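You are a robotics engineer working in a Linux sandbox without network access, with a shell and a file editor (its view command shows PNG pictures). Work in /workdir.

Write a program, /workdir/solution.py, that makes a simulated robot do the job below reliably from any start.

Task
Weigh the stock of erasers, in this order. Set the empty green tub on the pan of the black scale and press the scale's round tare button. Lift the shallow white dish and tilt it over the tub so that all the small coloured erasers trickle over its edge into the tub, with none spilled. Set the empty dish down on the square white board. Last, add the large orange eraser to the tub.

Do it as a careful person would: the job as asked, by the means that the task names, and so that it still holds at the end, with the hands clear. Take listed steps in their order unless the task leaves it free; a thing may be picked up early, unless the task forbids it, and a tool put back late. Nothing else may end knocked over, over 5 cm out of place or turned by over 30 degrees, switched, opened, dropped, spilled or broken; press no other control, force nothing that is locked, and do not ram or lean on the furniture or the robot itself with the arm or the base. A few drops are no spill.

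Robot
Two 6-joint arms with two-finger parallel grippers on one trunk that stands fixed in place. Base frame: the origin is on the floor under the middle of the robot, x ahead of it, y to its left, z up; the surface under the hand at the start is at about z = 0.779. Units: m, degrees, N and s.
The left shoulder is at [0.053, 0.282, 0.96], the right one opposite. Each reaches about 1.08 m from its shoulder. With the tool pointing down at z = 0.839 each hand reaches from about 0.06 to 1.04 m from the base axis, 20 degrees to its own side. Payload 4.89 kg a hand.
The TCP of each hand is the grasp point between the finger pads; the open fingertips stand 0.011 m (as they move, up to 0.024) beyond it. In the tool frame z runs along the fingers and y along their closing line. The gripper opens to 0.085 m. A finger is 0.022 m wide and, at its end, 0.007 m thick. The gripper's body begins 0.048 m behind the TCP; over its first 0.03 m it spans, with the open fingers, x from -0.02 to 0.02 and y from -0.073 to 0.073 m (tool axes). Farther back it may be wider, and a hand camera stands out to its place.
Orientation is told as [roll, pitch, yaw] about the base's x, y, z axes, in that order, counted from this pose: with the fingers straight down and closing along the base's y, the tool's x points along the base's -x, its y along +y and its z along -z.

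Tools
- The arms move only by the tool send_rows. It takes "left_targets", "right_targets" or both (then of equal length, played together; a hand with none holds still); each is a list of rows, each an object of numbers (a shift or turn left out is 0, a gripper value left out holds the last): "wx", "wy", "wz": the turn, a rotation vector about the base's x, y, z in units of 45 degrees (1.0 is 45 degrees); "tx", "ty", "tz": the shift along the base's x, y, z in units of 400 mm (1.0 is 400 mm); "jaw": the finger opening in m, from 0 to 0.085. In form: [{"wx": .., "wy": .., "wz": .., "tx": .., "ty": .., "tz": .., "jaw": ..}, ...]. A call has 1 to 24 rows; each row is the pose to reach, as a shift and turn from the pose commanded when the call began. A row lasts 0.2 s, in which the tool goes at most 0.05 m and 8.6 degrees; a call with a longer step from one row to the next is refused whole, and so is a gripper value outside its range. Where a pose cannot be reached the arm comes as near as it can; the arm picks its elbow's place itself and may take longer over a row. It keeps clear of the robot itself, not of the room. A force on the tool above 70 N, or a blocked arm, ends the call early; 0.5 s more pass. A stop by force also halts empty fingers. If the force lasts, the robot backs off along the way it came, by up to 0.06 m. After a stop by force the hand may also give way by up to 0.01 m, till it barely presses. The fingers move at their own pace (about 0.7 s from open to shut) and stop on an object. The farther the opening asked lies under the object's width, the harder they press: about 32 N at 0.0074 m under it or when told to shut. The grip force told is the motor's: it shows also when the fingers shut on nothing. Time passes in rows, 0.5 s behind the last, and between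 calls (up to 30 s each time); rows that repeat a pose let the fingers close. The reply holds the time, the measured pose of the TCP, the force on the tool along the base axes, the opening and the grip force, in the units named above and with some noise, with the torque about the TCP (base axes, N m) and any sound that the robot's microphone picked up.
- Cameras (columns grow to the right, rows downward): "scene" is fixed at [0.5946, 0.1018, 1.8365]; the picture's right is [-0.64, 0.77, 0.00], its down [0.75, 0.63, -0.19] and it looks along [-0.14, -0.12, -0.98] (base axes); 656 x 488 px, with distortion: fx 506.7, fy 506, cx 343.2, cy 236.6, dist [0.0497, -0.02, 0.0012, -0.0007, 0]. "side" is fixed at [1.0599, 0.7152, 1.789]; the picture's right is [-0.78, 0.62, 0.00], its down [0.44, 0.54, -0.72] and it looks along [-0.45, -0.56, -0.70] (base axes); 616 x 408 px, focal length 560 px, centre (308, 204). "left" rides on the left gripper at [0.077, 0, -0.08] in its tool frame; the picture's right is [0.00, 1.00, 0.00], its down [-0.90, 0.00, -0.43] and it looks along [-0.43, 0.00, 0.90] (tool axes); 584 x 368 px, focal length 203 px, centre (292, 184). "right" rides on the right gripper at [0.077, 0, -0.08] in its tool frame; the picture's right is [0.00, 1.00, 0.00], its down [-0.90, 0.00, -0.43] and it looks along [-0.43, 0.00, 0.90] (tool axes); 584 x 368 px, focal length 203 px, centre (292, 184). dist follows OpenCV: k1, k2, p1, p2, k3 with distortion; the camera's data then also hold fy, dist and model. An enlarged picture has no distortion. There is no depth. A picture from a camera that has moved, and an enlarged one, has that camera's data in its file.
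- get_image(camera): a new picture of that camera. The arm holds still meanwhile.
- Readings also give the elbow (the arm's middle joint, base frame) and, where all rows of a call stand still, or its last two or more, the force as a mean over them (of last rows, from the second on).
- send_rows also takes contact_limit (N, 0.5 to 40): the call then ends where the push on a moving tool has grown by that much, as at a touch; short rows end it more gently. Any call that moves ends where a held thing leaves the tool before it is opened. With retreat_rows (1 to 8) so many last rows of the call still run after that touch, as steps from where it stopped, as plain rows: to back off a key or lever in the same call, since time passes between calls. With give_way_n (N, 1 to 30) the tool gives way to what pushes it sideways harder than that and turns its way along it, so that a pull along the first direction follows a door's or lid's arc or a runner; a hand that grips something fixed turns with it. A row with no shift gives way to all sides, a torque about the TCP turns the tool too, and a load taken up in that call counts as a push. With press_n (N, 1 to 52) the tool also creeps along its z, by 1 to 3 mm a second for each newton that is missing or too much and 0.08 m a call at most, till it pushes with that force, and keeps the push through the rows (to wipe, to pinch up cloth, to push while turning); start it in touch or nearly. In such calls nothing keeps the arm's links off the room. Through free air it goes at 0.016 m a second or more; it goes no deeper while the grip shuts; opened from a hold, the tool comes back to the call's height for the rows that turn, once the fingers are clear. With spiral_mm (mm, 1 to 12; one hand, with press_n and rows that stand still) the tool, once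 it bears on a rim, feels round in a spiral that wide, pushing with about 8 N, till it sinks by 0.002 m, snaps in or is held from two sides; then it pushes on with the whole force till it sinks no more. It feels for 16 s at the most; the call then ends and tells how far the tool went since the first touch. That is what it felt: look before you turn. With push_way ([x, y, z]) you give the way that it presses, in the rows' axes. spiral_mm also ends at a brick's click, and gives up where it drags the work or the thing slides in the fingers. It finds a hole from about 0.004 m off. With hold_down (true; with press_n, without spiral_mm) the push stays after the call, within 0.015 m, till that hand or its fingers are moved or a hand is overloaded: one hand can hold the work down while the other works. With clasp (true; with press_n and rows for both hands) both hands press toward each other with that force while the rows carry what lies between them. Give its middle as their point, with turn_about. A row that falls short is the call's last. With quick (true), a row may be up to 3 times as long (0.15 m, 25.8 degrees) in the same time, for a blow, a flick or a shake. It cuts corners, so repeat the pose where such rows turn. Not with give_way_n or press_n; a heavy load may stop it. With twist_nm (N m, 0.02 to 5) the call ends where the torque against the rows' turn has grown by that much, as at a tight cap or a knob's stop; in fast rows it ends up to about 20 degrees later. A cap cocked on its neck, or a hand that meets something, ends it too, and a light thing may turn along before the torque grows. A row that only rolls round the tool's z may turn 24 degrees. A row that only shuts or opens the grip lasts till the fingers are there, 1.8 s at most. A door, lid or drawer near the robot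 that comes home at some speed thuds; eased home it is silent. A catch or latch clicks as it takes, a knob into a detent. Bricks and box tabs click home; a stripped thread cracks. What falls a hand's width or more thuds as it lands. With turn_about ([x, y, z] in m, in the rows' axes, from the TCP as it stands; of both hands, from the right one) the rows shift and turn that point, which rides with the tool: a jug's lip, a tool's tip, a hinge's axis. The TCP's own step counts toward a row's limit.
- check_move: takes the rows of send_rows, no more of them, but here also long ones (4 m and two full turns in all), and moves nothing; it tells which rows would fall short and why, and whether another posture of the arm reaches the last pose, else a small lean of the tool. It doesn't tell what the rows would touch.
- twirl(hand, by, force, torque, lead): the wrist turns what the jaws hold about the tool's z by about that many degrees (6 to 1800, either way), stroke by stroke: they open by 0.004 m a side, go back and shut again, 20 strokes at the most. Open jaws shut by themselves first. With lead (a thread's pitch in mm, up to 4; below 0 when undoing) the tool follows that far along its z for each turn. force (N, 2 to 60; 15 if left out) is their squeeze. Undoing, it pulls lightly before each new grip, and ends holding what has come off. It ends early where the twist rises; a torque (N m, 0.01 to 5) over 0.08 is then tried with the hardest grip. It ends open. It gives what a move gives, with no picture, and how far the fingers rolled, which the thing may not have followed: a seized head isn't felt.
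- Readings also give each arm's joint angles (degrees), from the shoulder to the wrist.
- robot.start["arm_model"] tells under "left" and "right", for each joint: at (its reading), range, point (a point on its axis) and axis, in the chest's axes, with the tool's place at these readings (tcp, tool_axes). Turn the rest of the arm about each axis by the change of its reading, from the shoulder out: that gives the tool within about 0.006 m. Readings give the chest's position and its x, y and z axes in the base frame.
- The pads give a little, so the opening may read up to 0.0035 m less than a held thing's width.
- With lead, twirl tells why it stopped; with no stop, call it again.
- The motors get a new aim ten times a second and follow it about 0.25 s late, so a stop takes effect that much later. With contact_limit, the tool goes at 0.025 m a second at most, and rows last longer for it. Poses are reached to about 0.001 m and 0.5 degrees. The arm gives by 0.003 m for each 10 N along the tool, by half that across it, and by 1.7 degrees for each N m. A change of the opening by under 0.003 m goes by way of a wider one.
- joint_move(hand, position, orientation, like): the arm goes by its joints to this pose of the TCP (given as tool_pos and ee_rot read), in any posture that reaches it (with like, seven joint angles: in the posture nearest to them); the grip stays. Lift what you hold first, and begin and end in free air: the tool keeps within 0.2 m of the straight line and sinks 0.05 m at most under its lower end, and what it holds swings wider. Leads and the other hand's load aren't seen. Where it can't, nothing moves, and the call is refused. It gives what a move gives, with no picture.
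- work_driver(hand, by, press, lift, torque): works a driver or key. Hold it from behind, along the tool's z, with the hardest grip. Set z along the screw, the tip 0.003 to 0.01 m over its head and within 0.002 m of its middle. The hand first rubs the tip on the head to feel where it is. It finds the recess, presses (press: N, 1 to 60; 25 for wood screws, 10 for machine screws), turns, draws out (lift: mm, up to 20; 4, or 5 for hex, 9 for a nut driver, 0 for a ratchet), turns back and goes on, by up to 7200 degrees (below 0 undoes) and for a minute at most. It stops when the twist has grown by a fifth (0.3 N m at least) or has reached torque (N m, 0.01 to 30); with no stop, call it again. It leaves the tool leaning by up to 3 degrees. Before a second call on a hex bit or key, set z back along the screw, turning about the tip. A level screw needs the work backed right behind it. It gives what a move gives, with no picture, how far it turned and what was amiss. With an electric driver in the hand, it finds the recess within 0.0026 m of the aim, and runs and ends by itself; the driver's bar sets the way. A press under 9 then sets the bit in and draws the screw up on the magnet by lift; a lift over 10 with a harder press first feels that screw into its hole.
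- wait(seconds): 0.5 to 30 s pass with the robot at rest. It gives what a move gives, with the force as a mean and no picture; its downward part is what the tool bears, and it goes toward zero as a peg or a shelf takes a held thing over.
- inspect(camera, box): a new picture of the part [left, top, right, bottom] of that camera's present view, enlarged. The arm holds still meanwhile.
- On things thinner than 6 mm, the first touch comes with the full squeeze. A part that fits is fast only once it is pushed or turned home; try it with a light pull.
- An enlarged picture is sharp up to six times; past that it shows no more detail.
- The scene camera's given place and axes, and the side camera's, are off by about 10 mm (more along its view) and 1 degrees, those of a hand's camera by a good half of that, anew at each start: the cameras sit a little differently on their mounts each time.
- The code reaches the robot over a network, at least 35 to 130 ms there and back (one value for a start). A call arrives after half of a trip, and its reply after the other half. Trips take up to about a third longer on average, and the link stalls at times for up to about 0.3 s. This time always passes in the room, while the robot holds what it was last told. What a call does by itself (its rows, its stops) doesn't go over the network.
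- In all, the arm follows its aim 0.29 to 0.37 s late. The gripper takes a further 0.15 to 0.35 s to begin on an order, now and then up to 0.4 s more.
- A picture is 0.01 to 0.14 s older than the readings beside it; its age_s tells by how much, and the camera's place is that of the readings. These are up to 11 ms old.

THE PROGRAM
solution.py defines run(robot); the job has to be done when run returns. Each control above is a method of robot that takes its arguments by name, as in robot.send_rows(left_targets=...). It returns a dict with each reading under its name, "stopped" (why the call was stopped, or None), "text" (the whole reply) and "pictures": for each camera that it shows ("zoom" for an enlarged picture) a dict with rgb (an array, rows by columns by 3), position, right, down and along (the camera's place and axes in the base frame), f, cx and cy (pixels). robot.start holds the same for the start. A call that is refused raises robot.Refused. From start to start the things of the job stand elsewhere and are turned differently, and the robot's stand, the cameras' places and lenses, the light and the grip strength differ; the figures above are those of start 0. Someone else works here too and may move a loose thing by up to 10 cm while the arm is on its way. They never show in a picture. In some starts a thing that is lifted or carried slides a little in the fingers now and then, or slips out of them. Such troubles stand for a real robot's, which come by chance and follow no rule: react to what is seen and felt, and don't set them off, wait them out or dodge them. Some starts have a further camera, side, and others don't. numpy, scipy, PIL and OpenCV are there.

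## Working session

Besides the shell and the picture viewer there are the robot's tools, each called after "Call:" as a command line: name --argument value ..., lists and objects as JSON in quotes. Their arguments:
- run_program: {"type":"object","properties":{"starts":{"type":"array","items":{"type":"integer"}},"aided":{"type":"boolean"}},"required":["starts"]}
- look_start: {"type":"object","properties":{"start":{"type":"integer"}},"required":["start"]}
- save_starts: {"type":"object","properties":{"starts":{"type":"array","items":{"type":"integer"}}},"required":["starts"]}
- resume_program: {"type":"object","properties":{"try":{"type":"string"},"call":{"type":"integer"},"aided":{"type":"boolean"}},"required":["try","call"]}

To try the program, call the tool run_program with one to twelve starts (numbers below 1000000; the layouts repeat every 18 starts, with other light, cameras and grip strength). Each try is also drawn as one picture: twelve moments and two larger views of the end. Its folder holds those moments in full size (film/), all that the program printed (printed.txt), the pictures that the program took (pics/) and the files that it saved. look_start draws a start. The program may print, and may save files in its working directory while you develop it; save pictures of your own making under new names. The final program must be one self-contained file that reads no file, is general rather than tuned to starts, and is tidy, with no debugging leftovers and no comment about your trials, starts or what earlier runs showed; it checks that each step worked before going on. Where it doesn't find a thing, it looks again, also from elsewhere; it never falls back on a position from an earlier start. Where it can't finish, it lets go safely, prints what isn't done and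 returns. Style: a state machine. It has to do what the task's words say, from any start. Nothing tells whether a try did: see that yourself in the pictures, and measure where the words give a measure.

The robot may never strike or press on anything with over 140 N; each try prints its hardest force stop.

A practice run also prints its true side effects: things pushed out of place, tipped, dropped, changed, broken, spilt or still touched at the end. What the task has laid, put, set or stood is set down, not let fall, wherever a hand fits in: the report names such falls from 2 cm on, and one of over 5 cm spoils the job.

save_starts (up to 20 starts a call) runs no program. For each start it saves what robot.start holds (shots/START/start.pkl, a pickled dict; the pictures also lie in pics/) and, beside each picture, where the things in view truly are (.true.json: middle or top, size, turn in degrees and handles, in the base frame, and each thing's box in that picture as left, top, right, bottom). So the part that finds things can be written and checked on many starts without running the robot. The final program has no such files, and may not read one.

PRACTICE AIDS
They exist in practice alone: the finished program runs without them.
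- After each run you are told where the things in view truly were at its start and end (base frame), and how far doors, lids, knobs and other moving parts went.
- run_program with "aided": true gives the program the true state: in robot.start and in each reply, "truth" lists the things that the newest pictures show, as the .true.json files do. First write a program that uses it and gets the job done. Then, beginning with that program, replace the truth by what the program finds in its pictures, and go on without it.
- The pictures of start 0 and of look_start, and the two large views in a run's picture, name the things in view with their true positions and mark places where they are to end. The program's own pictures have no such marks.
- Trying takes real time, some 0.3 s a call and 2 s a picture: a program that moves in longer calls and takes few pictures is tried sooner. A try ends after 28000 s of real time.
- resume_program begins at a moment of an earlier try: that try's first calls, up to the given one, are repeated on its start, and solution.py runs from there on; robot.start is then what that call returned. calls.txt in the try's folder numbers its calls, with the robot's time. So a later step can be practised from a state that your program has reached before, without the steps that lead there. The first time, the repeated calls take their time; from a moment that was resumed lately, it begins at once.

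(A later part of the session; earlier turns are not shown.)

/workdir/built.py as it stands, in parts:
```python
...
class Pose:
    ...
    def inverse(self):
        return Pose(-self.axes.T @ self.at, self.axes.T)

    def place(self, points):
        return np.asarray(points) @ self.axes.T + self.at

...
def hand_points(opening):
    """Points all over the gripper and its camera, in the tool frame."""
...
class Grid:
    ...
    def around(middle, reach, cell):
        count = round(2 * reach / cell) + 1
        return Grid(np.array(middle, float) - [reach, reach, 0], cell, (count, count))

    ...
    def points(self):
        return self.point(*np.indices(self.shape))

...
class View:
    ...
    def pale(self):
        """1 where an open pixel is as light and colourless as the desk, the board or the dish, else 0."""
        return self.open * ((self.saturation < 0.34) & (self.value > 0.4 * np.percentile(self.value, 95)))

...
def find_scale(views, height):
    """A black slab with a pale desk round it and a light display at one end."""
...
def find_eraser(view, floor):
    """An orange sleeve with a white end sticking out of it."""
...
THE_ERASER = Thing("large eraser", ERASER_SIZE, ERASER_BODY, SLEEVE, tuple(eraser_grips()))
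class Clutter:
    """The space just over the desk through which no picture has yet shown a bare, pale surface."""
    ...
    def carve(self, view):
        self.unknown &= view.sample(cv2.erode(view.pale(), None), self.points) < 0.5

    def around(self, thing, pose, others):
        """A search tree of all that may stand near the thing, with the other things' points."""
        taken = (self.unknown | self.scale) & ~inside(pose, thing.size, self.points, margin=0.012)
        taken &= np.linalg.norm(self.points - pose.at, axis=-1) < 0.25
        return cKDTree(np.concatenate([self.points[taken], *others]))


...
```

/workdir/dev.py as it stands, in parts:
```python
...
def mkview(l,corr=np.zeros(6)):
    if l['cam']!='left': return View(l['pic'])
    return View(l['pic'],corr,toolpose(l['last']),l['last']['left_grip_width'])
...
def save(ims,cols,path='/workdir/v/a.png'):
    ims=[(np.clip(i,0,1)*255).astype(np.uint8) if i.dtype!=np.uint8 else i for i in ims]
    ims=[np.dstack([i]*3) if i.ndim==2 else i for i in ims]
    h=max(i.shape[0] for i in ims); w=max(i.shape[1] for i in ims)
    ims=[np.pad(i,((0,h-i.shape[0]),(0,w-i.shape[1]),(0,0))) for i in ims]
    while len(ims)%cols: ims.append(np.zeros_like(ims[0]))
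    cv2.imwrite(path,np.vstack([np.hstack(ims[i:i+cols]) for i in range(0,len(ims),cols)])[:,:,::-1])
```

```bash
cd /workdir && cat src/g_job.py dev_tail.py
```

```text
# ---------------------------------------------------------------- seeing and handling things

ROUGH_DESK_HEIGHT = 0.77
TRAVEL_HEIGHT = 0.2
SURVEY_STANDS = [Pose.tool([0.6, 0.1, 1.02]), Pose.tool([0.6, 0.1, 1.02], 70), Pose.tool([0.62, 0.1, 1.0], 0, -25),
                 Pose.tool([0.6, 0.1, 1.02], -70), Pose.tool([0.62, 0.1, 1.0], -80, 35), Pose.tool([0.5, 0.05, 1.0], -90),
                 Pose.tool([0.7, -0.08, 1.08], -20)]
SEARCH_STANDS = [Pose.tool([x, y, 1.08], yaw) for x, y, yaw in
                 ((0.8, 0.2, 0), (0.55, 0.2, -45), (0.55, -0.1, -45), (0.75, -0.1, 0))]


class Workplace:
    """What is known of the desk, and the skills that the steps of the job share."""

    def __init__(self, robot):
        self.robot, self.arm = robot, Arm(robot, "left")
        self.mount = np.zeros(6)
        self.desk = ROUGH_DESK_HEIGHT
        self.scale = self.board = self.clutter = None
        self.places = {}            # where each loose thing was last seen at rest
        self.dish_is_full = True
        self.held = self.grip = self.in_hand = None

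    def picture(self):
        return self.robot.get_image(camera="left")["pictures"]["left"], self.arm.pose, self.arm.opening

    def look(self):
        picture, tool, opening = self.picture()
        view = View(picture, self.mount, tool, opening)
        if self.held is None:
            self.clutter.carve(view)
        return view

    def travel(self, goal, jaw=None):
        near = np.linalg.norm(goal.at - self.arm.aim.at) < 0.02 and close_to(goal, self.arm.aim, 0.02, 15)
        rise, *rest = [goal, goal] if near else self.arm.over(goal, self.desk + TRAVEL_HEIGHT)
        if not close_to(rise, self.arm.aim, 0.002, 1) and not near:
            self.arm.move(rise)
        self.arm.move(*rest, step=0.035, jaw=jaw)

    def stands_over(self, point):
        """Hand poses from which the camera looks down on the point, from three sides."""
        outward = bearing(point - self.arm.shoulder)
        lean = -15 if np.linalg.norm((point - self.arm.shoulder)[:2]) > 0.8 else 0
        for yaw in (outward, outward - 50, outward + 50):
            at = point * [1, 1, 0] + UP * (self.desk + TRAVEL_HEIGHT) + heading(yaw) * (0.04 + 0.004 * lean)
            yield Pose.tool(at, yaw, lean)

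    def floor_under(self, point):
        for pose, size in ((self.scale, SCALE_SIZE), (self.board, np.full(3, BOARD_SIDE))):
            if inside(pose, size, point):
                return pose.at[2]
        return self.desk

    def spot(self, thing, view):
        """The thing's pose at rest, if this view shows it."""
        known = self.places.get(thing)
        floor = self.desk if known is None else known.at[2] - thing.size[2]
        if thing is THE_TUB:
            pose = find_tub(view, self.scale.at[2])
        elif thing is THE_ERASER:
            pose = find_eraser(view, self.desk) or find_eraser(view, self.scale.at[2])
        elif self.dish_is_full:
            pose = find_full_dish(view, floor)
        else:
            pose = find_dish(view, floor, known.at)
        if pose is None:
            return None
        eye, rest = view.camera.at, self.floor_under(pose.at) + thing.size[2]
        if abs(pose.at[2] - rest) < 0.012 or thing is THE_ERASER:
            pose = Pose(eye + (pose.at - eye) * (rest - eye[2]) / (pose.at[2] - eye[2]), pose.axes)
            pose = fit([view], thing.shape, pose, LEVEL, reach=3).pose
        self.places[thing] = pose
        return pose

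    def locate(self, thing, here=True):
        """Look for the thing from here, then from over its last place, then from all round the desk."""
        if here and self.spot(thing, self.look()):
            return self.places[thing]
        over = list(self.stands_over(self.places[thing].at)) if thing in self.places else []
        for stand in over + SEARCH_STANDS:
            if self.arm.reaches(self.arm.over(stand, self.desk + TRAVEL_HEIGHT)):
                self.travel(stand, jaw=0.085)
                if self.spot(thing, self.look()):
                    return self.places[thing]
        raise Setback(f"the {thing.name} is nowhere to be seen")

    def hover(self, thing, hand):
        """Where the hand waits, with the thing in plain view, before it goes down to grip."""
        back = hand.axes[:, 2] * [-0.035, -0.035, 0] if thing is THE_DISH else 0
        return hand + (UP * 0.04 + back if thing is THE_DISH else UP * 0.075)

    def choose_grip(self, thing, pose):
        """The grip within reach that keeps best clear of what stands round the thing."""
        others = [place.place(np.concatenate([other.body * [1, 1, share] for share in (0.3, 0.6, 1)]))
                  for other, place in self.places.items() if other is not thing]
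        clutter = self.clutter.around(thing, pose, others)
        easy = bearing(pose.at - self.arm.shoulder) - (60 if thing is THE_DISH else 0)

        def cost(grip):
            hand = pose @ grip.hand
            gap = min(clutter.query(hand.place(hand_points(grip.opening)), distance_upper_bound=0.02)[0].min(), 0.02)
            twist = abs(wrap(tilt_and_yaw(hand.axes)[2] - easy))
            return grip.cost + (twist / 45) ** 2 + (0 if thing is THE_DISH else 15 * (1 - gap / 0.02) ** 2)

        for grip in sorted(thing.grips, key=cost)[:max(1, len(thing.grips) // 2)]:
            hand = pose @ grip.hand
            if self.arm.reaches(self.arm.over(self.hover(thing, hand), self.desk + TRAVEL_HEIGHT) + [hand]):
                return grip
        raise Setback(f"the {thing.name} is out of reach")

    def take(self, thing, lift):
        """Line up over the thing till it stays where it was seen, grip it and lift it a little."""
        pose = self.places[thing] if thing in self.places else self.locate(thing, here=False)
        for _ in range(5):
            grip = self.choose_grip(thing, pose)
            hover = self.hover(thing, pose @ grip.hand)
            self.travel(hover, jaw=grip.opening)
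            planned, pose = pose, self.locate(thing)
            if thing is not THE_ERASER:
                pose = self.places[thing] = facing(pose, planned.yaw)
            if close_to(pose, planned, 0.008, 8) and close_to(self.arm.pose, hover, 0.01, 5):
                break
        else:
            raise Setback(f"the {thing.name} does not stay where it was seen")
        hand = pose @ grip.hand
        self.arm.move(hand + UP * 0.04)
        if self.arm.feel(hand, step=0.003, force=4) and self.arm.pose.at[2] > hand.at[2] + 0.004:
            raise Setback(f"the fingers met something on the way down to the {thing.name}")
        self.arm.set_jaw(grip.squeeze)
        self.held, self.grip, self.in_hand = thing, grip, grip.hand.inverse()
        self.check_width()
        self.arm.move(self.arm.aim + UP * lift, step=0.008)
        self.gauge()

    def check_width(self):
        if abs(self.arm.opening - self.grip.width) > max(0.0017, self.grip.width / 12):
            raise Dropped(f"the fingers are {self.arm.opening:.4f} apart")

    def gauge(self):
        """Measure how the held thing sits between the fingers; returns the view used."""
        view = self.look()
        self.check_width()
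        closing = np.abs(self.grip.hand.axes[:, 1])
        freedom = np.r_[0.01 - 0.009 * closing, 0.5 + 8 * closing]
        slides = product((0, -0.01, 0.01), (0,), (0, -0.01, 0.01), (0,), (0, -12, 12), (0,))
        guesses = [self.arm.pose.nudged(slide) @ self.in_hand for slide in slides]
        pose = (best_fit([view], self.held.shape, guesses[:1], freedom, reach=8, seen=0.3, agree=0.93)
                or best_fit([view], self.held.shape, guesses, freedom, reach=10, seen=0.3, agree=0.85))
        if pose is not None:
            self.in_hand = self.arm.pose.inverse() @ pose
        view.cover((self.arm.pose @ self.in_hand).place(self.held.body))
        return view

    @property
    def held_pose(self):
        return self.arm.aim @ self.in_hand

    def hand_for(self, pose):
        return pose @ self.in_hand.inverse()

    def carry(self, *poses, step=0.02):
        self.arm.move(*[self.hand_for(pose) for pose in poses], step=step)

    def easy_turn(self, goal):
        """The goal, or the goal turned end for end, whichever twists the wrist less."""
        def twist(pose):
            yaw = tilt_and_yaw(self.hand_for(pose).axes)[2]
            return abs(yaw - tilt_and_yaw(self.arm.aim.axes)[2]) + 2 * abs(yaw + 15)
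        return min(goal, goal.nudged([0, 0, 0, 0, 0, 180]), key=twist)

    def set_down(self, goal):
        """From just over the goal, lower the held thing till it is felt to stand, and let go."""
        self.gauge()
        self.carry(goal + UP * 0.008, step=0.008)
        if not self.arm.feel(self.hand_for(goal + UP * -0.015)):
            raise Setback(f"nothing is felt under the {self.held.name}")
        self.places[self.held] = goal
        self.let_go(self.grip.opening)

    def let_go(self, opening):
        self.held = None
        self.arm.set_jaw(opening)
        self.arm.move(self.arm.aim + UP * 0.075, step=0.015)


def facing(pose, yaw):
    """The pose of a thing whose ends look alike, with its x as near to this heading as can be."""
    return Pose.level(pose.at, yaw + wrap(pose.yaw - yaw, 180))


# ---------------------------------------------------------------- the job

class State(Enum):
    SURVEY = auto()
    PLACE_TUB = auto()
    TARE = auto()
    TAKE_DISH = auto()
    POUR = auto()
    RETURN_DISH = auto()
    PUT_DISH = auto()
    CHECK_TUB = auto()
    ADD_ERASER = auto()
    DONE = auto()


STEPS = ("set the tub on the scale", "tare the scale", "pour the small erasers into the tub",
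         "set the dish on the board", "add the large eraser")
TUB_SET, TARED, POURED, DISH_PUT, ERASER_ADDED = STEPS
MOST_VISITS = 7
PAN_TOLERANCE = 0.018
ZERO_TEXT_WIDTH = 0.036


class Job(Workplace):
    """One method for each state; it returns the next state or raises a Setback."""

    def __init__(self, robot):
        super().__init__(robot)
        self.visits = Counter()
        self.done = set()
        self.spots = []
        self.colours = set()

    @property
    def pan(self):
        """The tub's pose in the middle of the pan: lengthwise across the arm's reach, as the dish will pour."""
        middle = self.scale.place(PAN_MIDDLE)
        return Pose.level(middle + UP * TUB_SIZE[2], bearing(middle - self.arm.shoulder) + 97)

    def on_pan(self, tub):
        straight = POURED in self.done or abs(wrap(tub.yaw - self.pan.yaw, 180)) < 12
        return straight and np.linalg.norm(tub.at - self.pan.at) < PAN_TOLERANCE

    def survey(self):
        idle = Arm(self.robot, "right") if self.visits[State.SURVEY] == 1 else None
        if idle:
            idle.move(Pose.tool([0.35, -0.55, 1.2]), Pose.tool([0.3, -0.7, 1.2]), step=0.04)
        shift = np.array([0.05, -0.06, 0.03]) * wrap(self.visits[State.SURVEY] - 1, 3)
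        shots = []
        for stand in SURVEY_STANDS:
            self.travel(stand + shift, jaw=0.085)
            shots.append(self.picture())
        self.mount, marks = mount_correction([View(picture, np.zeros(6), *hand) for picture, *hand in shots],
                                             shots[0][1].at * [1, 1, 0] + UP * (self.desk + 0.01))
        if not marks:
            raise Setback("the hand camera can't be calibrated")
        views = [View(picture, self.mount, *hand) for picture, *hand in shots]
        scale = find_scale(views, self.desk + SCALE_SIZE[2] / 2)
        board = scale and find_board(views, scale.at[2] - SCALE_SIZE[2])
        if board is None:
            raise Setback("the scale or the board is not to be seen")
        self.scale, self.board, self.desk = scale, board, scale.at[2] - SCALE_SIZE[2]
        self.clutter = Clutter(self.desk, scale)
        for view in views:
            self.clutter.carve(view)
        for thing in (THE_TUB, THE_DISH, THE_ERASER):
            any(self.spot(thing, view) for view in reversed(views))
        return State.PLACE_TUB

    def place_tub(self):
        self.done -= {TUB_SET} if POURED in self.done else {TUB_SET, TARED}
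        self.take(THE_TUB, lift=0.022)
        goal = self.easy_turn(self.pan)
        rise = UP * max(self.held_pose.at[2] - goal.at[2], 0.022)
        if np.linalg.norm(self.held_pose.at - goal.at) > 0.15:
            self.carry(Pose.level([*self.board.at[:2], (goal + rise).at[2]], self.held_pose.yaw))
        self.carry(goal + rise)
        self.set_down(goal)
        if not self.on_pan(self.locate(THE_TUB)):
            raise Setback("the tub does not stand in the middle of the pan")
        self.done.add(TUB_SET)
        return State.CHECK_TUB if POURED in self.done else State.TARE

    def tare(self):
        def over_button(rise):
            return Pose.tool(self.scale.place(BUTTON_TOP) + UP * (fingertip(0) + rise), wrap(self.scale.yaw, 180))

        self.travel(over_button(0.085), jaw=0.0)
        view = self.look()
        view.cover(self.places[THE_TUB].place(TUB_BODY))
        scale = best_fit([view], SCALE, [self.scale], LEVEL, reach=5, seen=0.3, agree=0.5)
        if scale is None or not close_to(scale, self.scale, 0.012, 6):
            return State.SURVEY
        self.scale = fit([view], DISPLAY, self.scale, np.array([0.01, 0.01, 0, 0, 0, 0]), reach=4).pose
        self.arm.move(over_button(0.008))
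        self.arm.feel(over_button(-0.008), force=4 + self.visits[State.TARE])
        clicked = "click" in self.arm.reply["text"]
        self.arm.move(over_button(0.085))
        width = display_text_width(self.look(), self.scale)
        if not (clicked if width is None else width < ZERO_TEXT_WIDTH):
            raise Setback("the scale does not show zero")
        if not self.on_pan(self.locate(THE_TUB, here=False)):
            return State.PLACE_TUB
        self.done.add(TARED)
        return State.TAKE_DISH

    def take_dish(self):
        for stand in self.stands_over(self.board.at):
            if not self.spots:
                self.travel(stand + UP * 0.08, jaw=0.085)
                self.spots = dish_spots(self.look(), self.board, self.arm.shoulder)
        self.take(THE_DISH, lift=0.02)
        if self.grip.hand.at[0] > 0:
            self.places[THE_DISH] = self.places[THE_DISH].nudged([0, 0, 0, 0, 0, 180])
            self.in_hand = self.in_hand.nudged([0, 0, 0, 0, 0, 180])
            self.grip = THE_DISH.grips[0]
        return State.PUT_DISH if POURED in self.done else State.POUR

    def pouring(self, tilt):
        """The dish tilted with its far edge over the near half of the tub."""
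        tub = facing(self.places[THE_TUB], self.pan.yaw)
        lip = [-0.03, 0, 0.008 + DISH_SIZE[2] * max(0.0, np.cos(np.radians(tilt)))]
        return tub.nudged([*lip, 0, tilt, 0]).nudged([-DISH_SIZE[0] / 2, 0, 0, 0, 0, 0])

    def tilt_dish(self, start, end, step):
        tilts = np.linspace(start, end, int(np.ceil(abs(end - start) / step)) + 1)
        self.arm.play(line(self.arm.aim, self.hand_for(self.pouring(start)), 0.01)
                      + [self.hand_for(self.pouring(tilt)) for tilt in tilts[1:]])

    def follow_tub(self, view):
        """Update the tub's place from a view that shows only part of it; tells whether it was seen."""
        tub = self.places[THE_TUB]
        guesses = [tub + [x, y, 0] for x, y in product(np.arange(-0.09, 0.1, 0.03), repeat=2)]
        pose = (best_fit([view], TUB, [tub], LEVEL, reach=10, seen=0.25, agree=0.85)
                or best_fit([view], TUB, guesses, LEVEL, reach=30, seen=0.3, agree=0.85))
        self.places[THE_TUB] = pose or tub
        return pose is not None

    def erasers_in_dish(self, view):
        within = view.shadow(self.held_pose.place(DISH_RIM[0] * 0.94))
        return {name for name, colour in SMALL_ERASER_COLOURS.items() if (view.tinted(*colour) & within).sum() > 80}

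    def pour(self):
        self.carry(Pose.level([*self.held_pose.at[:2], self.pouring(0).at[2] + 0.005], self.held_pose.yaw), step=0.012)
        self.carry(self.pouring(0))
        tilt = 0
        for goal in (0, 40, 72):
            self.tilt_dish(tilt, goal, 5)
            tilt, view = goal, self.gauge()
            self.colours |= self.erasers_in_dish(view)
            secure = close_to(self.in_hand, self.grip.hand.inverse(), 0.014, 14)
            if not (secure and self.follow_tub(view) and self.on_pan(self.places[THE_TUB])):
                self.tilt_dish(tilt, 0, 6)
                return State.RETURN_DISH
        for goal in (88, 102, 120, 130):
            self.tilt_dish(tilt, goal, 2)
            tilt, view = goal, self.gauge()
            if tilt > 110 and not self.erasers_in_dish(view):
                self.done.add(POURED)
                self.dish_is_full = False
                break
        self.tilt_dish(tilt, 0, 6)
        return State.PUT_DISH if POURED in self.done else State.POUR

    def lay_dish(self, goal):
        height = self.held_pose.at[2]
        self.carry(Pose([*goal.at[:2], max(height, goal.at[2] + 0.02)] + np.zeros(3), goal.axes), goal + UP * 0.02)
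        self.set_down(goal)

    def return_dish(self):
        self.lay_dish(self.places[THE_DISH])
        self.locate(THE_DISH)
        return State.TAKE_DISH if self.on_pan(self.locate(THE_TUB, here=False)) else State.PLACE_TUB

    def put_dish(self):
        for spot in self.spots[:30]:
            if self.arm.reaches([self.hand_for(spot + UP * 0.075), self.hand_for(spot + UP * -0.015)]):
                break
        else:
            raise Setback("no bare part of the board is within reach")
        self.lay_dish(spot)
        dish = self.locate(THE_DISH)
        if not inside(self.board, np.full(3, BOARD_SIDE), dish.place(DISH_BODY)).all():
            raise Setback("the dish does not stand wholly on the board")
        self.done.add(DISH_PUT)
        return State.CHECK_TUB

    def check_tub(self):
        tub = self.locate(THE_TUB, here=False)
        if not self.on_pan(tub):
            return State.PLACE_TUB
        return State.DONE if ERASER_ADDED in self.done else State.ADD_ERASER

    def add_eraser(self):
        self.locate(THE_ERASER, here=False)
        self.take(THE_ERASER, lift=0.02)
        crosswise = 90 if self.grip.width < ERASER_SIZE[0] else 0

        def in_tub(rise):
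            tub = self.places[THE_TUB]
            return self.easy_turn(Pose.level(tub.at + UP * (rise + ERASER_SIZE[2] - TUB_SIZE[2]), tub.yaw + crosswise))

        self.arm.move(self.arm.aim + UP * (in_tub(0.085).at[2] - self.held_pose.at[2]), step=0.015)
        for _ in range(4):
            planned = in_tub(0.085)
            self.carry(planned)
            if not self.follow_tub(self.gauge()):
                raise Setback("the tub is not under the hand")
            if close_to(in_tub(0.085), planned, 0.008, 8):
                break
        goal = in_tub(0.014)
        self.carry(goal + UP * 0.05, step=0.012)
        self.arm.feel(self.hand_for(goal), step=0.0025)
        self.let_go(self.grip.width + 0.009)
        self.done.add(ERASER_ADDED)
        return State.CHECK_TUB

    def recover(self, state, setback):
        """Get the hand free and clear; returns the state to go on with."""
        thing = self.held
        if thing is not None and not isinstance(setback, Dropped):
            self.arm.move(self.hand_for(Pose.level([*self.places[thing].at[:2], self.held_pose.at[2]], self.places[thing].yaw)))
            self.carry(self.places[thing] + UP * 0.02)
            self.set_down(self.places[thing])
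        elif thing is not None:
            self.places[thing] = Pose.level([*self.held_pose.at[:2], self.floor_under(self.held_pose.at) + thing.size[2]],
                                            self.held_pose.yaw)
            self.let_go(self.grip.opening)
        return State.TAKE_DISH if state in (State.POUR, State.RETURN_DISH, State.PUT_DISH) else state

    def work(self):
        state = State.SURVEY
        while state is not State.DONE and self.visits[state] < MOST_VISITS:
            self.visits[state] += 1
            try:
                state = getattr(self, state.name.lower())()
            except Setback as setback:
                print(f"{state.name}: {setback}")
                state = self.recover(state, setback)
        self.travel(self.arm.aim + UP * 0.03)
        missing = [step for step in STEPS if step not in self.done]
        print("Not done: " + "; ".join(missing) if missing else "Done.")


def run(robot):
    Job(robot).work()


# ---- development logging
import pickle as _pk, traceback as _tb, time as _tm
_LOG, _TXT, _JOB = [], [], [None]
def _say(*a):
    j = _JOB[0]
    _TXT.append("%6.1f " % (j.arm.reply.get("clock", 0) if j else 0) + " ".join(str(x) for x in a))
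def _p(p):
    return None if p is None else "%s y%.0f t%.0f" % (np.round(p.at, 4).tolist(), p.yaw, p.tilt)
class _Robot:
    def __init__(s, r): s._r = r
    def __getattr__(s, n):
        a = getattr(s._r, n)
        if n not in ("get_image", "send_rows", "check_move", "inspect"): return a
        def call(**k):
            r = a(**k); j = _JOB[0]
            if n == "get_image":
                _LOG.append(dict(tag=j.tag, cam=k["camera"], pic=r["pictures"][k["camera"]], truth=r.get("truth", []), mount=j.mount, held=j.held and j.held.name, in_hand=j.held and (j.in_hand.at, j.in_hand.axes),
                                 last={x: v for x, v in j.arm.reply.items() if x not in ("pictures", "truth", "text", "arm_model")}))
                _say("   pic", len(_LOG) - 1, *["%s %s y%s t%s;" % (t["name"][-6:], t.get("centre"), t.get("yaw"), t.get("tilt")) for t in r.get("truth", []) if t["name"] in ("small parts tub", "eraser dish", "eraser")])
            elif n == "send_rows":
                heard = [l for l in r["text"].split("\n") if "heard" in l]
                if r["stopped"] or heard: _say("   stop", (r["stopped"] or "")[:70], heard, r["left_tool_pos"], r["left_force"])
            elif "every row" not in r["text"]: _say("   check", r["text"][:160].replace("\n", " "))
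            return r
        return call
def _wrap(name, show):
    f = getattr(Job, name)
    def g(self, *a, **k):
        if show is None: self.tag = name; _say("==", name)
        r = f(self, *a, **k)
        if show is not None: _say("  ", name, show(self, r, *a))
        return r
    setattr(Job, name, g)
for _s in State:
    if hasattr(Job, _s.name.lower()): _wrap(_s.name.lower(), None)
_wrap("spot", lambda s, r, t, v: (t.name, _p(r)))
_wrap("choose_grip", lambda s, r, t, p: (t.name, t.grips.index(r) if False else [i for i, g in enumerate(t.grips) if g is r], np.round(tilt_and_yaw((p @ r.hand).axes)).tolist()))
_wrap("gauge", lambda s, r: (_p(s.held_pose), "slide", np.round((s.in_hand.at - s.grip.hand.inverse().at) * 1000).tolist(), np.round(turn_between(s.grip.hand.inverse().axes, s.in_hand.axes)).tolist(), s.arm.opening))
_wrap("follow_tub", lambda s, r, v: (r, _p(s.places[THE_TUB])))
_wrap("erasers_in_dish", lambda s, r, v: sorted(r))
_wrap("recover", lambda s, r, st, e: (st, repr(e), r))
_dtw = display_text_width
def display_text_width(*a):
    r = _dtw(*a); _say("   display", r); return r
_mc = mount_correction
def mount_correction(*a):
    r = _mc(*a); _say("   mount", np.round(r[0], 4).tolist(), r[1]); return r
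def run(robot):
    j = _JOB[0] = Job(_Robot(robot)); j.tag = ""
    try:
        j.work()
    except Exception:
        _say(_tb.format_exc()); print(_tb.format_exc()[-600:])
    finally:
        _say("scale", _p(j.scale), "board", _p(j.board), "visits", {k.name: v for k, v in j.visits.items() if v > 1})
        _pk.dump(_LOG, open("log.pkl", "wb")); open("log.txt", "w").write("\n".join(_TXT) + "\n")
```

```bash
cd /workdir && cat t_clut.py dev.py && ls runs runs/007* && grep -n "add_eraser" -A14 runs/007*/log.txt | cut -c1-220 | head -60
```

```text
from dev import *
L=pickle.load(open(sys.argv[1]+'/log.pkl','rb')); n=int(sys.argv[2]); mount=L[n]['mount']
V=[mkview(l,mount) for l in L[:7]]
sc=find_scale(V,0.779); desk=sc.at[2]-0.018; c=Clutter(desk,sc)
for l in L[:n+1]:
    if not l['held']: c.carve(mkview(l,mount))
v=mkview(L[n],mount); e=find_eraser(v,desk)
H=((c.unknown|c.scale)*(c.points[...,2]-desk)).reshape(17,241,241).max(0)
im=cv2.applyColorMap((H/0.09*255).astype(np.uint8),cv2.COLORMAP_JET)[60:220,50:210,::-1]
tree=c.around(THE_ERASER,e,[])
for i,g in enumerate(THE_ERASER.grips):
    h=e@g.hand; print(i,np.round(tilt_and_yaw(h.axes)),g.width,round(tree.query(h.place(hand_points(g.opening)))[0].min(),4))
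save([cv2.resize(im,None,fx=4,fy=4,interpolation=cv2.INTER_NEAREST),np.vstack([v.rgb,np.dstack([v.pale()]*3)])],2)
import glob,pickle,numpy as np,cv2,sys,types,time
np.set_printoptions(precision=4,suppress=True,linewidth=200)
src=''.join(open(f).read() for f in sorted(glob.glob('/workdir/src/*.py')))
S=types.ModuleType('S'); sys.modules['S']=S; exec(compile(src,'/workdir/built.py','exec'),S.__dict__); open('/workdir/built.py','w').write(src)
from S import *
def toolpose(last): return Pose(np.array(last['left_tool_pos']),Rotation.from_euler('xyz',last['left_ee_rot'],degrees=True).as_matrix()@FINGERS_DOWN)
def mkview(l,corr=np.zeros(6)):
    if l['cam']!='left': return View(l['pic'])
    return View(l['pic'],corr,toolpose(l['last']),l['last']['left_grip_width'])
def tr(l,name):
    for t in l['truth']:
        if t['name']==name: return t
def save(ims,cols,path='/workdir/v/a.png'):
    ims=[(np.clip(i,0,1)*255).astype(np.uint8) if i.dtype!=np.uint8 else i for i in ims]
    ims=[np.dstack([i]*3) if i.ndim==2 else i for i in ims]
    h=max(i.shape[0] for i in ims); w=max(i.shape[1] for i in ims)
    ims=[np.pad(i,((0,h-i.shape[0]),(0,w-i.shape[1]),(0,0))) for i in ims]
    while len(ims)%cols: ims.append(np.zeros_like(ims[0]))
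    cv2.imwrite(path,np.vstack([np.hstack(ims[i:i+cols]) for i in range(0,len(ims),cols)])[:,:,::-1])
runs:
002_start3
003_start3
004_start0
004_start1
004_start10
004_start14
004_start15
004_start5
006_start0
006_start14
007_start14

runs/007_start14:
calls.txt
film
film.png
log.pkl
log.txt
pics
printed.txt
solution.py
72: 141.7 == add_eraser
73- 144.1    pic 26 ts tub [0.76, 0.23, 0.805] y-97.0 t0; r dish [0.766, -0.122, 0.795] y-152.0 t0; eraser [0.933, 0.166, 0.766] y170.0 t0;
74- 144.1    spot ('large eraser', '[0.9327, 0.1661, 0.7731] y170 t0')
75- 144.1    choose_grip ('large eraser', [6], [-4.0, -20.0, -10.0])
76- 146.6    pic 27 ts tub [0.76, 0.23, 0.805] y-97.0 t0; r dish [0.766, -0.122, 0.795] y-152.0 t0; eraser [0.933, 0.166, 0.766] y170.0 t0;
77- 146.6    spot ('large eraser', '[0.9325, 0.1663, 0.7731] y170 t0')
78- 148.4    stop stopped in row 12 (left hand): the force on the tool changed by as muc [] [0.9298, 0.1658, 0.8047] [-0.3, 0.2, 0.6]
79- 151.3    recover (<State.ADD_ERASER: 9>, "Setback('the fingers met something on the way down to the large eraser')", <State.ADD_ERASER: 9>)
80: 151.3 == add_eraser
81- 155.6    pic 28 ts tub [0.76, 0.23, 0.805] y-97.0 t0; r dish [0.766, -0.122, 0.795] y-152.0 t0; eraser [0.933, 0.166, 0.766] y170.0 t0;
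82- 155.6    spot ('large eraser', '[0.9326, 0.1663, 0.7731] y170 t0')
83- 155.6    choose_grip ('large eraser', [6], [-4.0, -20.0, -10.0])
84- 158.2    pic 29 ts tub [0.76, 0.23, 0.805] y-97.0 t0; r dish [0.766, -0.122, 0.795] y-152.0 t0; eraser [0.933, 0.166, 0.766] y170.0 t0;
85- 158.2    spot ('large eraser', '[0.9324, 0.1661, 0.7731] y170 t0')
86- 160.0    stop stopped in row 13 (left hand): the force on the tool changed by as muc [] [0.9294, 0.1697, 0.8002] [-0.4, -0.2, 2.0]
87- 163.2    recover (<State.ADD_ERASER: 9>, "Setback('the fingers met something on the way down to the large eraser')", <State.ADD_ERASER: 9>)
88: 163.2 == add_eraser
89- 167.4    pic 30 ts tub [0.76, 0.23, 0.805] y-97.0 t0; r dish [0.766, -0.122, 0.795] y-152.0 t0; eraser [0.933, 0.166, 0.766] y170.0 t0;
90- 167.4    spot ('large eraser', '[0.9328, 0.1659, 0.7731] y171 t0')
91- 167.4    choose_grip ('large eraser', [6], [-3.0, -20.0, -9.0])
92- 170.0    pic 31 ts tub [0.76, 0.23, 0.805] y-97.0 t0; r dish [0.766, -0.122, 0.795] y-152.0 t0; eraser [0.933, 0.166, 0.766] y170.0 t0;
93- 170.0    spot ('large eraser', '[0.9325, 0.166, 0.7731] y170 t0')
94- 171.8    stop stopped in row 12 (left hand): the force on the tool changed by as muc [] [0.9277, 0.1659, 0.8023] [0.1, -0.5, 0.9]
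95- 174.7    recover (<State.ADD_ERASER: 9>, "Setback('the fingers met something on the way down to the large eraser')", <State.ADD_ERASER: 9>)
96: 174.7 == add_eraser
97- 179.0    pic 32 ts tub [0.76, 0.23, 0.805] y-97.0 t0; r dish [0.766, -0.122, 0.795] y-152.0 t0; eraser [0.933, 0.166, 0.766] y170.0 t0;
98- 179.0    spot ('large eraser', '[0.9328, 0.1661, 0.7731] y170 t0')
99- 179.0    choose_grip ('large eraser', [6], [-3.0, -20.0, -10.0])
100- 181.7    pic 33 ts tub [0.76, 0.23, 0.805] y-97.0 t0; r dish [0.766, -0.122, 0.795] y-152.0 t0; eraser [0.933, 0.166, 0.766] y170.0 t0;
101- 181.7    spot ('large eraser', '[0.9325, 0.1661, 0.7731] y170 t0')
102- 183.4    stop stopped in row 12 (left hand): the force on the tool changed by as muc [] [0.9289, 0.1675, 0.8019] [-0.2, 0.4, 0.2]
103- 186.4    recover (<State.ADD_ERASER: 9>, "Setback('the fingers met something on the way down to the large eraser')", <State.ADD_ERASER: 9>)
104: 186.4 == add_eraser
105- 190.6    pic 34 ts tub [0.76, 0.23, 0.805] y-97.0 t0; r dish [0.766, -0.122, 0.795] y-152.0 t0; eraser [0.933, 0.166, 0.766] y170.0 t0;
106- 190.6    spot ('large eraser', '[0.9328, 0.166, 0.7731] y170 t0')
107- 190.6    choose_grip ('large eraser', [6], [-3.0, -20.0, -10.0])
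108- 193.2    pic 35 ts tub [0.76, 0.23, 0.805] y-97.0 t0; r dish [0.766, -0.122, 0.795] y-152.0 t0; eraser [0.933, 0.166, 0.766] y170.0 t0;
109- 193.2    spot ('large eraser', '[0.9324, 0.1662, 0.7731] y170 t0')
110- 195.0    stop stopped in row 13 (left hand): the force on the tool changed by as muc [] [0.928, 0.1664, 0.801] [-0.6, -0.2, 1.3]
111- 198.1    recover (<State.ADD_ERASER: 9>, "Setback('the fingers met something on the way down to the large eraser')", <State.ADD_ERASER: 9>)
112: 198.1 == add_eraser
113- 202.4    pic 36 ts tub [0.76, 0.23, 0.805] y-97.0 t0; r dish [0.766, -0.122, 0.795] y-152.0 t0; eraser [0.933, 0.166, 0.766] y170.0 t0;
114- 202.4    spot ('large eraser', '[0.9328, 0.1664, 0.7731] y170 t0')
115- 202.4    choose_grip ('large eraser', [6], [-3.0, -20.0, -10.0])
116- 205.1    pic 37 ts tub [0.76, 0.23, 0.805] y-97.0 t0; r dish [0.766, -0.122, 0.795] y-152.0 t0; eraser [0.933, 0.166, 0.766] y170.0 t0;
117- 205.1    spot ('large eraser', '[0.9326, 0.1661, 0.7731] y170 t0')
118- 206.8    stop stopped in row 12 (left hand): the force on the tool changed by as muc [] [0.9284, 0.1647, 0.8014] [0.6, -1.0, 1.3]
119- 209.9    recover (<State.ADD_ERASER: 9>, "Setback('the fingers met something on the way down to the large eraser')", <State.ADD_ERASER: 9>)
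120: 209.9 == add_eraser
121- 214.1    pic 38 ts tub [0.76, 0.23, 0.805] y-97.0 t0; r dish [0.766, -0.122, 0.795] y-152.0 t0; eraser [0.933, 0.166, 0.766] y170.0 t0;
122- 214.1    spot ('large eraser', '[0.9329, 0.1658, 0.7731] y170 t0')
123- 214.1    choose_grip ('large eraser', [6], [-3.0, -20.0, -10.0])
124- 216.7    pic 39 ts tub [0.76, 0.23, 0.805] y-97.0 t0; r dish [0.766, -0.122, 0.795] y-152.0 t0; eraser [0.933, 0.166, 0.766] y170.0 t0;
125- 216.7    spot ('large eraser', '[0.9325, 0.1662, 0.7731] y170 t0')
126- 218.4    stop stopped in row 15 (left hand): the force on the tool changed by as muc [] [0.9268, 0.1674, 0.7942] [0.1, -0.2, 0.6]
127- 222.0    recover (<State.ADD_ERASER: 9>, "Setback('the fingers met something on the way down to the large eraser')", <State.ADD_ERASER: 9>)
128- 226.6 scale [0.7406, 0.2295, 0.7791] y-0 t0 board [0.7113, -0.0503, 0.7867] y1 t0 visits {'ADD_ERASER': 7}
```

View /workdir/start0/pics/000_scene.png

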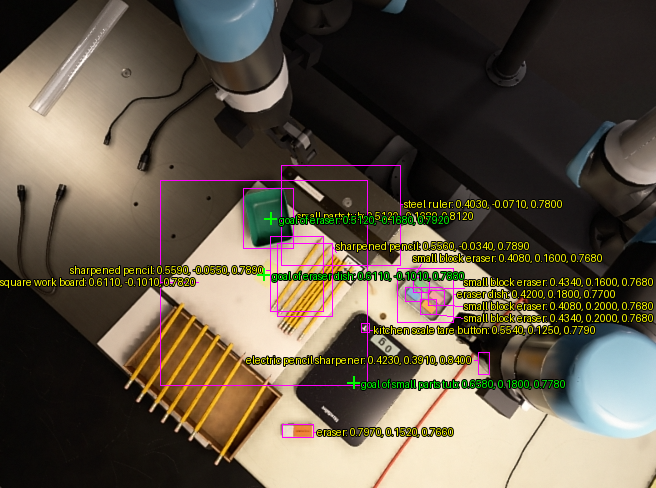

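```bash
cd /workdir && cat > t_clut2.py <<'E'
from dev import *
L=pickle.load(open(sys.argv[1]+'/log.pkl','rb')); n=int(sys.argv[2]); mount=L[n]['mount']
V=[mkview(l,mount) for l in L[:7]]
sc=find_scale(V,0.779); desk=sc.at[2]-0.018; c=Clutter(desk,sc)
for l in L[:n+1]:
    if not l['held']: c.carve(mkview(l,mount))
v=mkview(L[n],mount); e=find_eraser(v,desk)
print(e.at,e.yaw)
tree=c.around(THE_ERASER,e,[])
for i,g in enumerate(THE_ERASER.grips):
    h=e@g.hand; P=hand_points(g.opening); d,j=tree.query(h.place(P)); k=np.argmin(d)
    print(i,g.width,round(d.min(),4),'n<3mm',(d<0.003).sum(),len(P),'tool',P[k],'vox in eraser frame',e.inverse().place(tree.data[j[k]]))
H=((c.unknown|c.scale)*(c.points[...,2]-desk)).reshape(17,241,241).max(0)
i0=int(round((e.at[0]-0.05)/0.005)); j0=int(round((e.at[1]+0.6)/0.005))
np.set_printoptions(linewidth=250)
print((H[i0-16:i0+17,j0-20:j0+21]*200).round().astype(int))
save([cv2.resize(v.rgb,None,fx=2,fy=2)],1)
E
python t_clut2.py runs/007_start14 27
```

```text
[0.9325 0.1663 0.7731] 169.879421543054
0 0.022 0.0003 n<3mm 584 2919 tool [ 0.021 -0.027 -0.057] vox in eraser frame [-0.0435 -0.0268  0.063 ]
1 0.022 0.0002 n<3mm 374 2919 tool [ 0.021 -0.039 -0.045] vox in eraser frame [-0.0261 -0.0389  0.058 ]
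2 0.022 0.0004 n<3mm 268 2919 tool [ 0.021  0.039 -0.024] vox in eraser frame [-0.0146  0.0393  0.043 ]
3 0.062 0.0002 n<3mm 543 2815 tool [ 0.033  0.012 -0.078] vox in eraser frame [-0.0118 -0.0618  0.073 ]
4 0.062 0.0003 n<3mm 485 2815 tool [ 0.009  0.051 -0.03 ] vox in eraser frame [-0.051  -0.0129  0.038 ]
5 0.062 0.0001 n<3mm 466 2815 tool [ 0.009  0.048 -0.027] vox in eraser frame [-0.0479 -0.0022  0.038 ]
6 0.022 0.0004 n<3mm 239 2919 tool [-0.018 -0.036 -0.027] vox in eraser frame [-0.0039  0.0362  0.048 ]
7 0.022 0.0004 n<3mm 311 2919 tool [-0.015 -0.045 -0.042] vox in eraser frame [-0.0106  0.0451  0.058 ]
8 0.022 0.0002 n<3mm 408 2919 tool [ 0.003 -0.036 -0.027] vox in eraser frame [-0.0039  0.0362  0.043 ]
9 0.062 0.0004 n<3mm 578 2815 tool [ 0.021  0.036 -0.042] vox in eraser frame [0.0363 0.0383 0.043 ]
10 0.062 0.0005 n<3mm 453 2815 tool [-0.006 -0.048 -0.033] vox in eraser frame [-0.0479 -0.0022  0.043 ]
11 0.062 0.0004 n<3mm 480 2815 tool [ 0.003 -0.063 -0.033] vox in eraser frame [-0.0626 -0.0048  0.043 ]
[[17 17 17 ...  3  3  3]
 [17 17 17 ...  0  0  0]
 [17 17 17 ...  0  0  0]
 ...
 [17 17 17 ... 17 17 17]
 [17 17 17 ... 17 17 17]
 [17 17 17 ... 17 17 17]]
```

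View /workdir/v/a.png

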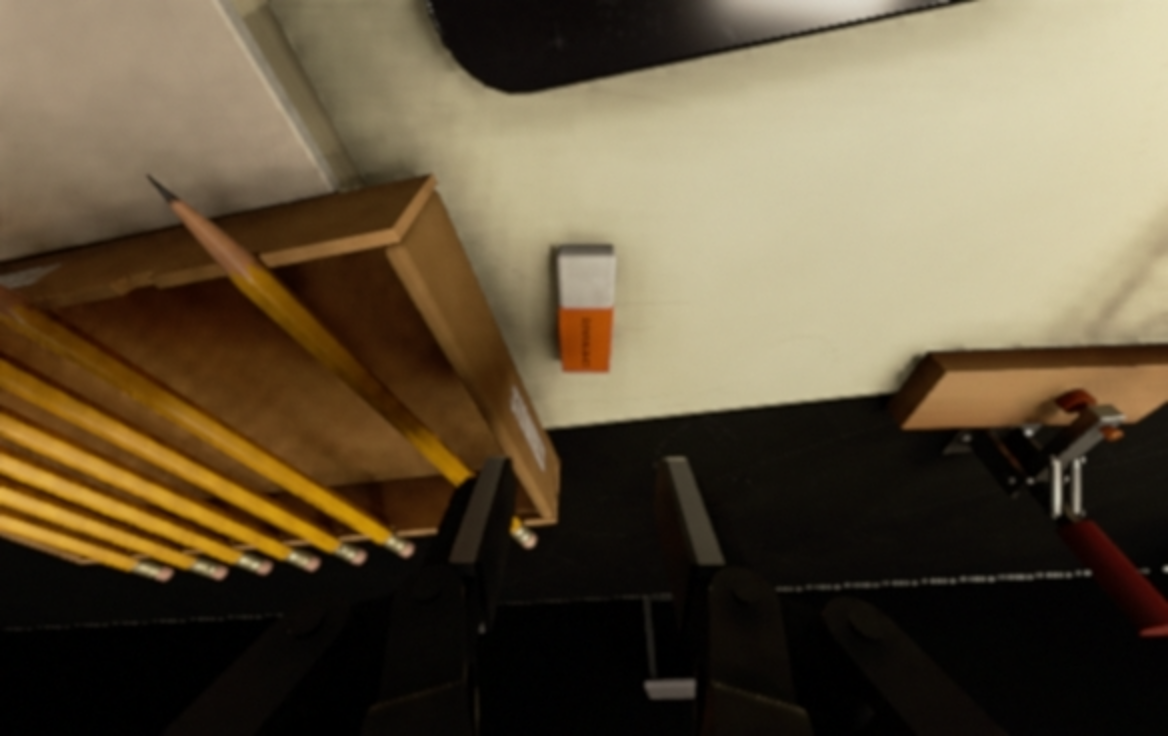

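```bash
cd /workdir && sed -n 1,71p runs/007*/log.txt | cut -c1-150 && python - <<'E'
from dev import *
L=pickle.load(open('runs/007_start14/log.pkl','rb'))
idx=[i for i,l in enumerate(L) if l['tag']=='take_dish'][:1]+[i for i,l in enumerate(L) if l['tag'] in('put_dish','check_tub')]
print(idx)
v=mkview(L[idx[0]],L[idx[0]]['mount'])
save([v.rgb,v.pale()]+[L[i]['pic']['rgb'] for i in idx[1:]]+[L[6]['pic']['rgb']],2)
E
```

```text
   0.0 == survey
   6.2    pic 0 ts tub [0.653, -0.155, 0.812] y-33.0 t0; r dish [0.52, 0.23, 0.77] y-90.0 t0; eraser [0.933, 0.166, 0.766] y170.0 t0;
   9.5    pic 1 ts tub [0.653, -0.155, 0.812] y-33.0 t0; r dish [0.52, 0.23, 0.77] y-90.0 t0; eraser [0.933, 0.166, 0.766] y170.0 t0;
  13.1    pic 2 ts tub [0.653, -0.155, 0.812] y-33.0 t0; r dish [0.52, 0.23, 0.77] y-90.0 t0; eraser [0.933, 0.166, 0.766] y170.0 t0;
  16.7    pic 3 ts tub [0.653, -0.155, 0.812] y-33.0 t0; r dish [0.52, 0.23, 0.77] y-90.0 t0; eraser [0.933, 0.166, 0.766] y170.0 t0;
  19.2    pic 4 ts tub [0.653, -0.155, 0.812] y-33.0 t0; r dish [0.52, 0.23, 0.77] y-90.0 t0; eraser [0.933, 0.166, 0.766] y170.0 t0;
  21.8    pic 5 ts tub [0.653, -0.155, 0.812] y-33.0 t0; r dish [0.52, 0.23, 0.77] y-90.0 t0; eraser [0.933, 0.166, 0.766] y170.0 t0;
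  25.3    pic 6 ts tub [0.653, -0.155, 0.812] y-33.0 t0; r dish [0.52, 0.23, 0.77] y-90.0 t0; eraser [0.933, 0.166, 0.766] y170.0 t0;
  25.3    mount [-0.0009, -0.0068, 0.005, 0.791, 0.0831, -0.4335] 57
  25.3    spot ('tub', '[0.6534, -0.1545, 0.8417] y-33 t0')
  25.3    spot ('dish', None)
  25.3    spot ('dish', None)
  25.3    spot ('dish', '[0.5208, 0.2304, 0.7811] y90 t0')
  25.3    spot ('large eraser', None)
  25.3    spot ('large eraser', None)
  25.3    spot ('large eraser', '[0.9325, 0.1664, 0.7731] y172 t0')
  25.3 == place_tub
  25.3    choose_grip ('tub', [4], [-18.0, -18.0, -32.0])
  34.1    pic 7 ts tub [0.653, -0.155, 0.812] y-33.0 t0; r dish [0.52, 0.23, 0.77] y-90.0 t0; eraser [0.933, 0.166, 0.766] y170.0 t0;
  34.1    spot ('tub', '[0.6523, -0.154, 0.8417] y-33 t0')
  43.3    pic 8 ts tub [0.653, -0.154, 0.834] y-33.0 t1; r dish [0.52, 0.23, 0.77] y-90.0 t0; eraser [0.933, 0.166, 0.766] y170.0 t0;
  43.3    gauge ('[0.6542, -0.1549, 0.8612] y-35 t0', 'slide', [-2.0, 1.0, 3.0], [1.0, -0.0, 2.0], 0.0027)
  49.7    pic 9 ts tub [0.759, 0.231, 0.835] y-96.0 t0; r dish [0.52, 0.23, 0.77] y-90.0 t0; eraser [0.933, 0.166, 0.766] y170.0 t0;
  49.7    gauge ('[0.7577, 0.2313, 0.8621] y-98 t0', 'slide', [-1.0, 0.0, 2.0], [0.0, -0.0, 2.0], 0.0027)
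  51.5    stop stopped in row 10 (left hand): the force on the tool changed by as muc [] [0.799, 0.2256, 0.8278] [0.2, -0.5, 0.4]
  57.9    pic 10 ts tub [0.76, 0.229, 0.805] y-96.0 t0; r dish [0.52, 0.23, 0.77] y-90.0 t0; eraser [0.933, 0.166, 0.766] y170.0 t0;
  57.9    spot ('tub', '[0.7611, 0.231, 0.8341] y83 t0')
  57.9 == tare
  64.6    pic 11 ts tub [0.76, 0.229, 0.805] y-96.0 t0; r dish [0.52, 0.23, 0.77] y-90.0 t0; eraser [0.933, 0.166, 0.766] y170.0 t0;
  66.7    stop stopped in row 10 (left hand): the force on the tool changed by as muc ['heard: click'] [0.6542, 0.1755, 0.8028] [-1.1, 0.5, 2.6]
  71.1    pic 12 ts tub [0.76, 0.229, 0.805] y-96.0 t0; r dish [0.52, 0.23, 0.77] y-90.0 t0; eraser [0.933, 0.166, 0.766] y170.0 t0;
  71.1    display 0.028500000000000025
  75.3    pic 13 ts tub [0.76, 0.229, 0.805] y-96.0 t0; r dish [0.52, 0.23, 0.77] y-90.0 t0; eraser [0.933, 0.166, 0.766] y170.0 t0;
  75.3    spot ('tub', '[0.7586, 0.2285, 0.8341] y84 t0')
  75.3 == take_dish
  78.6    pic 14 ts tub [0.76, 0.229, 0.805] y-96.0 t0; r dish [0.52, 0.23, 0.77] y-90.0 t0; eraser [0.933, 0.166, 0.766] y170.0 t0;
  78.6    choose_grip ('dish', [0], [55.0, -0.0, -90.0])
  83.7    pic 15 ts tub [0.76, 0.229, 0.805] y-96.0 t0; r dish [0.52, 0.23, 0.77] y-90.0 t0; eraser [0.933, 0.166, 0.766] y170.0 t0;
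  83.7    spot ('dish', '[0.5209, 0.23, 0.7811] y90 t0')
  93.1    pic 16 ts tub [0.76, 0.229, 0.805] y-96.0 t0; r dish [0.522, 0.23, 0.791] y-90.0 t0; eraser [0.933, 0.166, 0.766] y170.0 t0;
  93.1    gauge ('[0.5227, 0.2297, 0.7993] y90 t1', 'slide', [-2.0, 1.0, 2.0], [-0.0, 1.0, 0.0], 0.0748)
  93.1 == pour
 100.3    pic 17 ts tub [0.76, 0.229, 0.805] y-96.0 t0; r dish [0.748, 0.148, 0.854] y-97.0 t2; eraser [0.933, 0.166, 0.766] y170.0 t0;
 100.3    gauge ('[0.7492, 0.1492, 0.8657] y83 t4', 'slide', [1.0, 1.0, 1.0], [0.0, -3.0, 0.0], 0.0748)
 100.3    erasers_in_dish ['blue', 'green', 'orange', 'pink']
 100.3    follow_tub (True, '[0.7613, 0.231, 0.8341] y85 t0')
 103.3    pic 18 ts tub [0.76, 0.229, 0.805] y-96.0 t0; r dish [0.754, 0.156, 0.882] y-95.0 t37; eraser [0.933, 0.166, 0.766] y170.0 t0;
 103.3    gauge ('[0.7555, 0.1628, 0.8905] y86 t38', 'slide', [-0.0, 1.0, 1.0], [0.0, -1.0, 0.0], 0.0748)
 103.3    erasers_in_dish ['blue', 'green', 'orange', 'pink']
 103.3    follow_tub (True, '[0.7612, 0.2289, 0.8341] y85 t0')
 106.1    pic 19 ts tub [0.76, 0.229, 0.805] y-96.0 t0; r dish [0.756, 0.174, 0.893] y-96.0 t72; eraser [0.933, 0.166, 0.766] y170.0 t0;
 106.1    gauge ('[0.7579, 0.1839, 0.8942] y85 t73', 'slide', [0.0, 1.0, 2.0], [0.0, -2.0, 0.0], 0.0748)
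 106.1    erasers_in_dish ['blue', 'green', 'orange', 'pink']
 106.1    follow_tub (True, '[0.7601, 0.2313, 0.8341] y83 t0')
 109.1    pic 20 ts tub [0.76, 0.229, 0.805] y-96.0 t0; r dish [0.753, 0.19, 0.893] y-99.0 t86; eraser [0.933, 0.166, 0.766] y170.0 t0;
 109.1    gauge ('[0.7543, 0.1993, 0.8937] y83 t84', 'slide', [-1.0, 1.0, 1.0], [0.0, 2.0, 0.0], 0.0748)
 109.1    stop  ['heard: thud'] [0.7589, 0.2177, 0.9153] [0.2, 0.2, 0.3]
 111.9    pic 21 ts tub [0.76, 0.23, 0.805] y-97.0 t0; r dish [0.757, 0.202, 0.893] y84.0 t104; eraser [0.933, 0.166, 0.766] y170.0 t0;
 111.9    gauge ('[0.7589, 0.2129, 0.8909] y-97 t104', 'slide', [0.0, 1.0, -0.0], [0.0, -1.0, 0.0], 0.0748)
 115.4    pic 22 ts tub [0.76, 0.23, 0.805] y-97.0 t0; r dish [0.757, 0.217, 0.891] y83.0 t120; eraser [0.933, 0.166, 0.766] y170.0 t0;
 115.4    gauge ('[0.7592, 0.2271, 0.8854] y-97 t119', 'slide', [0.0, 1.0, -0.0], [0.0, 1.0, 0.0], 0.0748)
 115.4    erasers_in_dish []
 120.8 == put_dish
 125.0    pic 23 ts tub [0.76, 0.23, 0.805] y-97.0 t0; r dish [0.767, -0.122, 0.814] y-152.0 t1; eraser [0.933, 0.166, 0.766] y170.0 t0;
 125.0    gauge ('[0.7687, -0.121, 0.8236] y28 t1', 'slide', [-1.0, 0.0, 2.0], [-0.0, -0.0, 0.0], 0.0748)
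 126.6    stop stopped in row 10 (left hand): the force on the tool changed by as muc [] [0.744, -0.134, 0.8058] [0.4, 0.2, 1.8]
 133.0    pic 24 ts tub [0.76, 0.23, 0.805] y-97.0 t0; r dish [0.766, -0.122, 0.795] y-152.0 t0; eraser [0.933, 0.166, 0.766] y170.0 t0;
 133.0    spot ('dish', '[0.7671, -0.1219, 0.8067] y28 t0')
 133.0 == check_tub
 141.7    pic 25 ts tub [0.76, 0.23, 0.805] y-97.0 t0; r dish [0.766, -0.122, 0.795] y-152.0 t0; eraser [0.933, 0.166, 0.766] y170.0 t0;
 141.7    spot ('tub', '[0.7584, 0.2298, 0.8341] y83 t0')
[14, 23, 24, 25]
```

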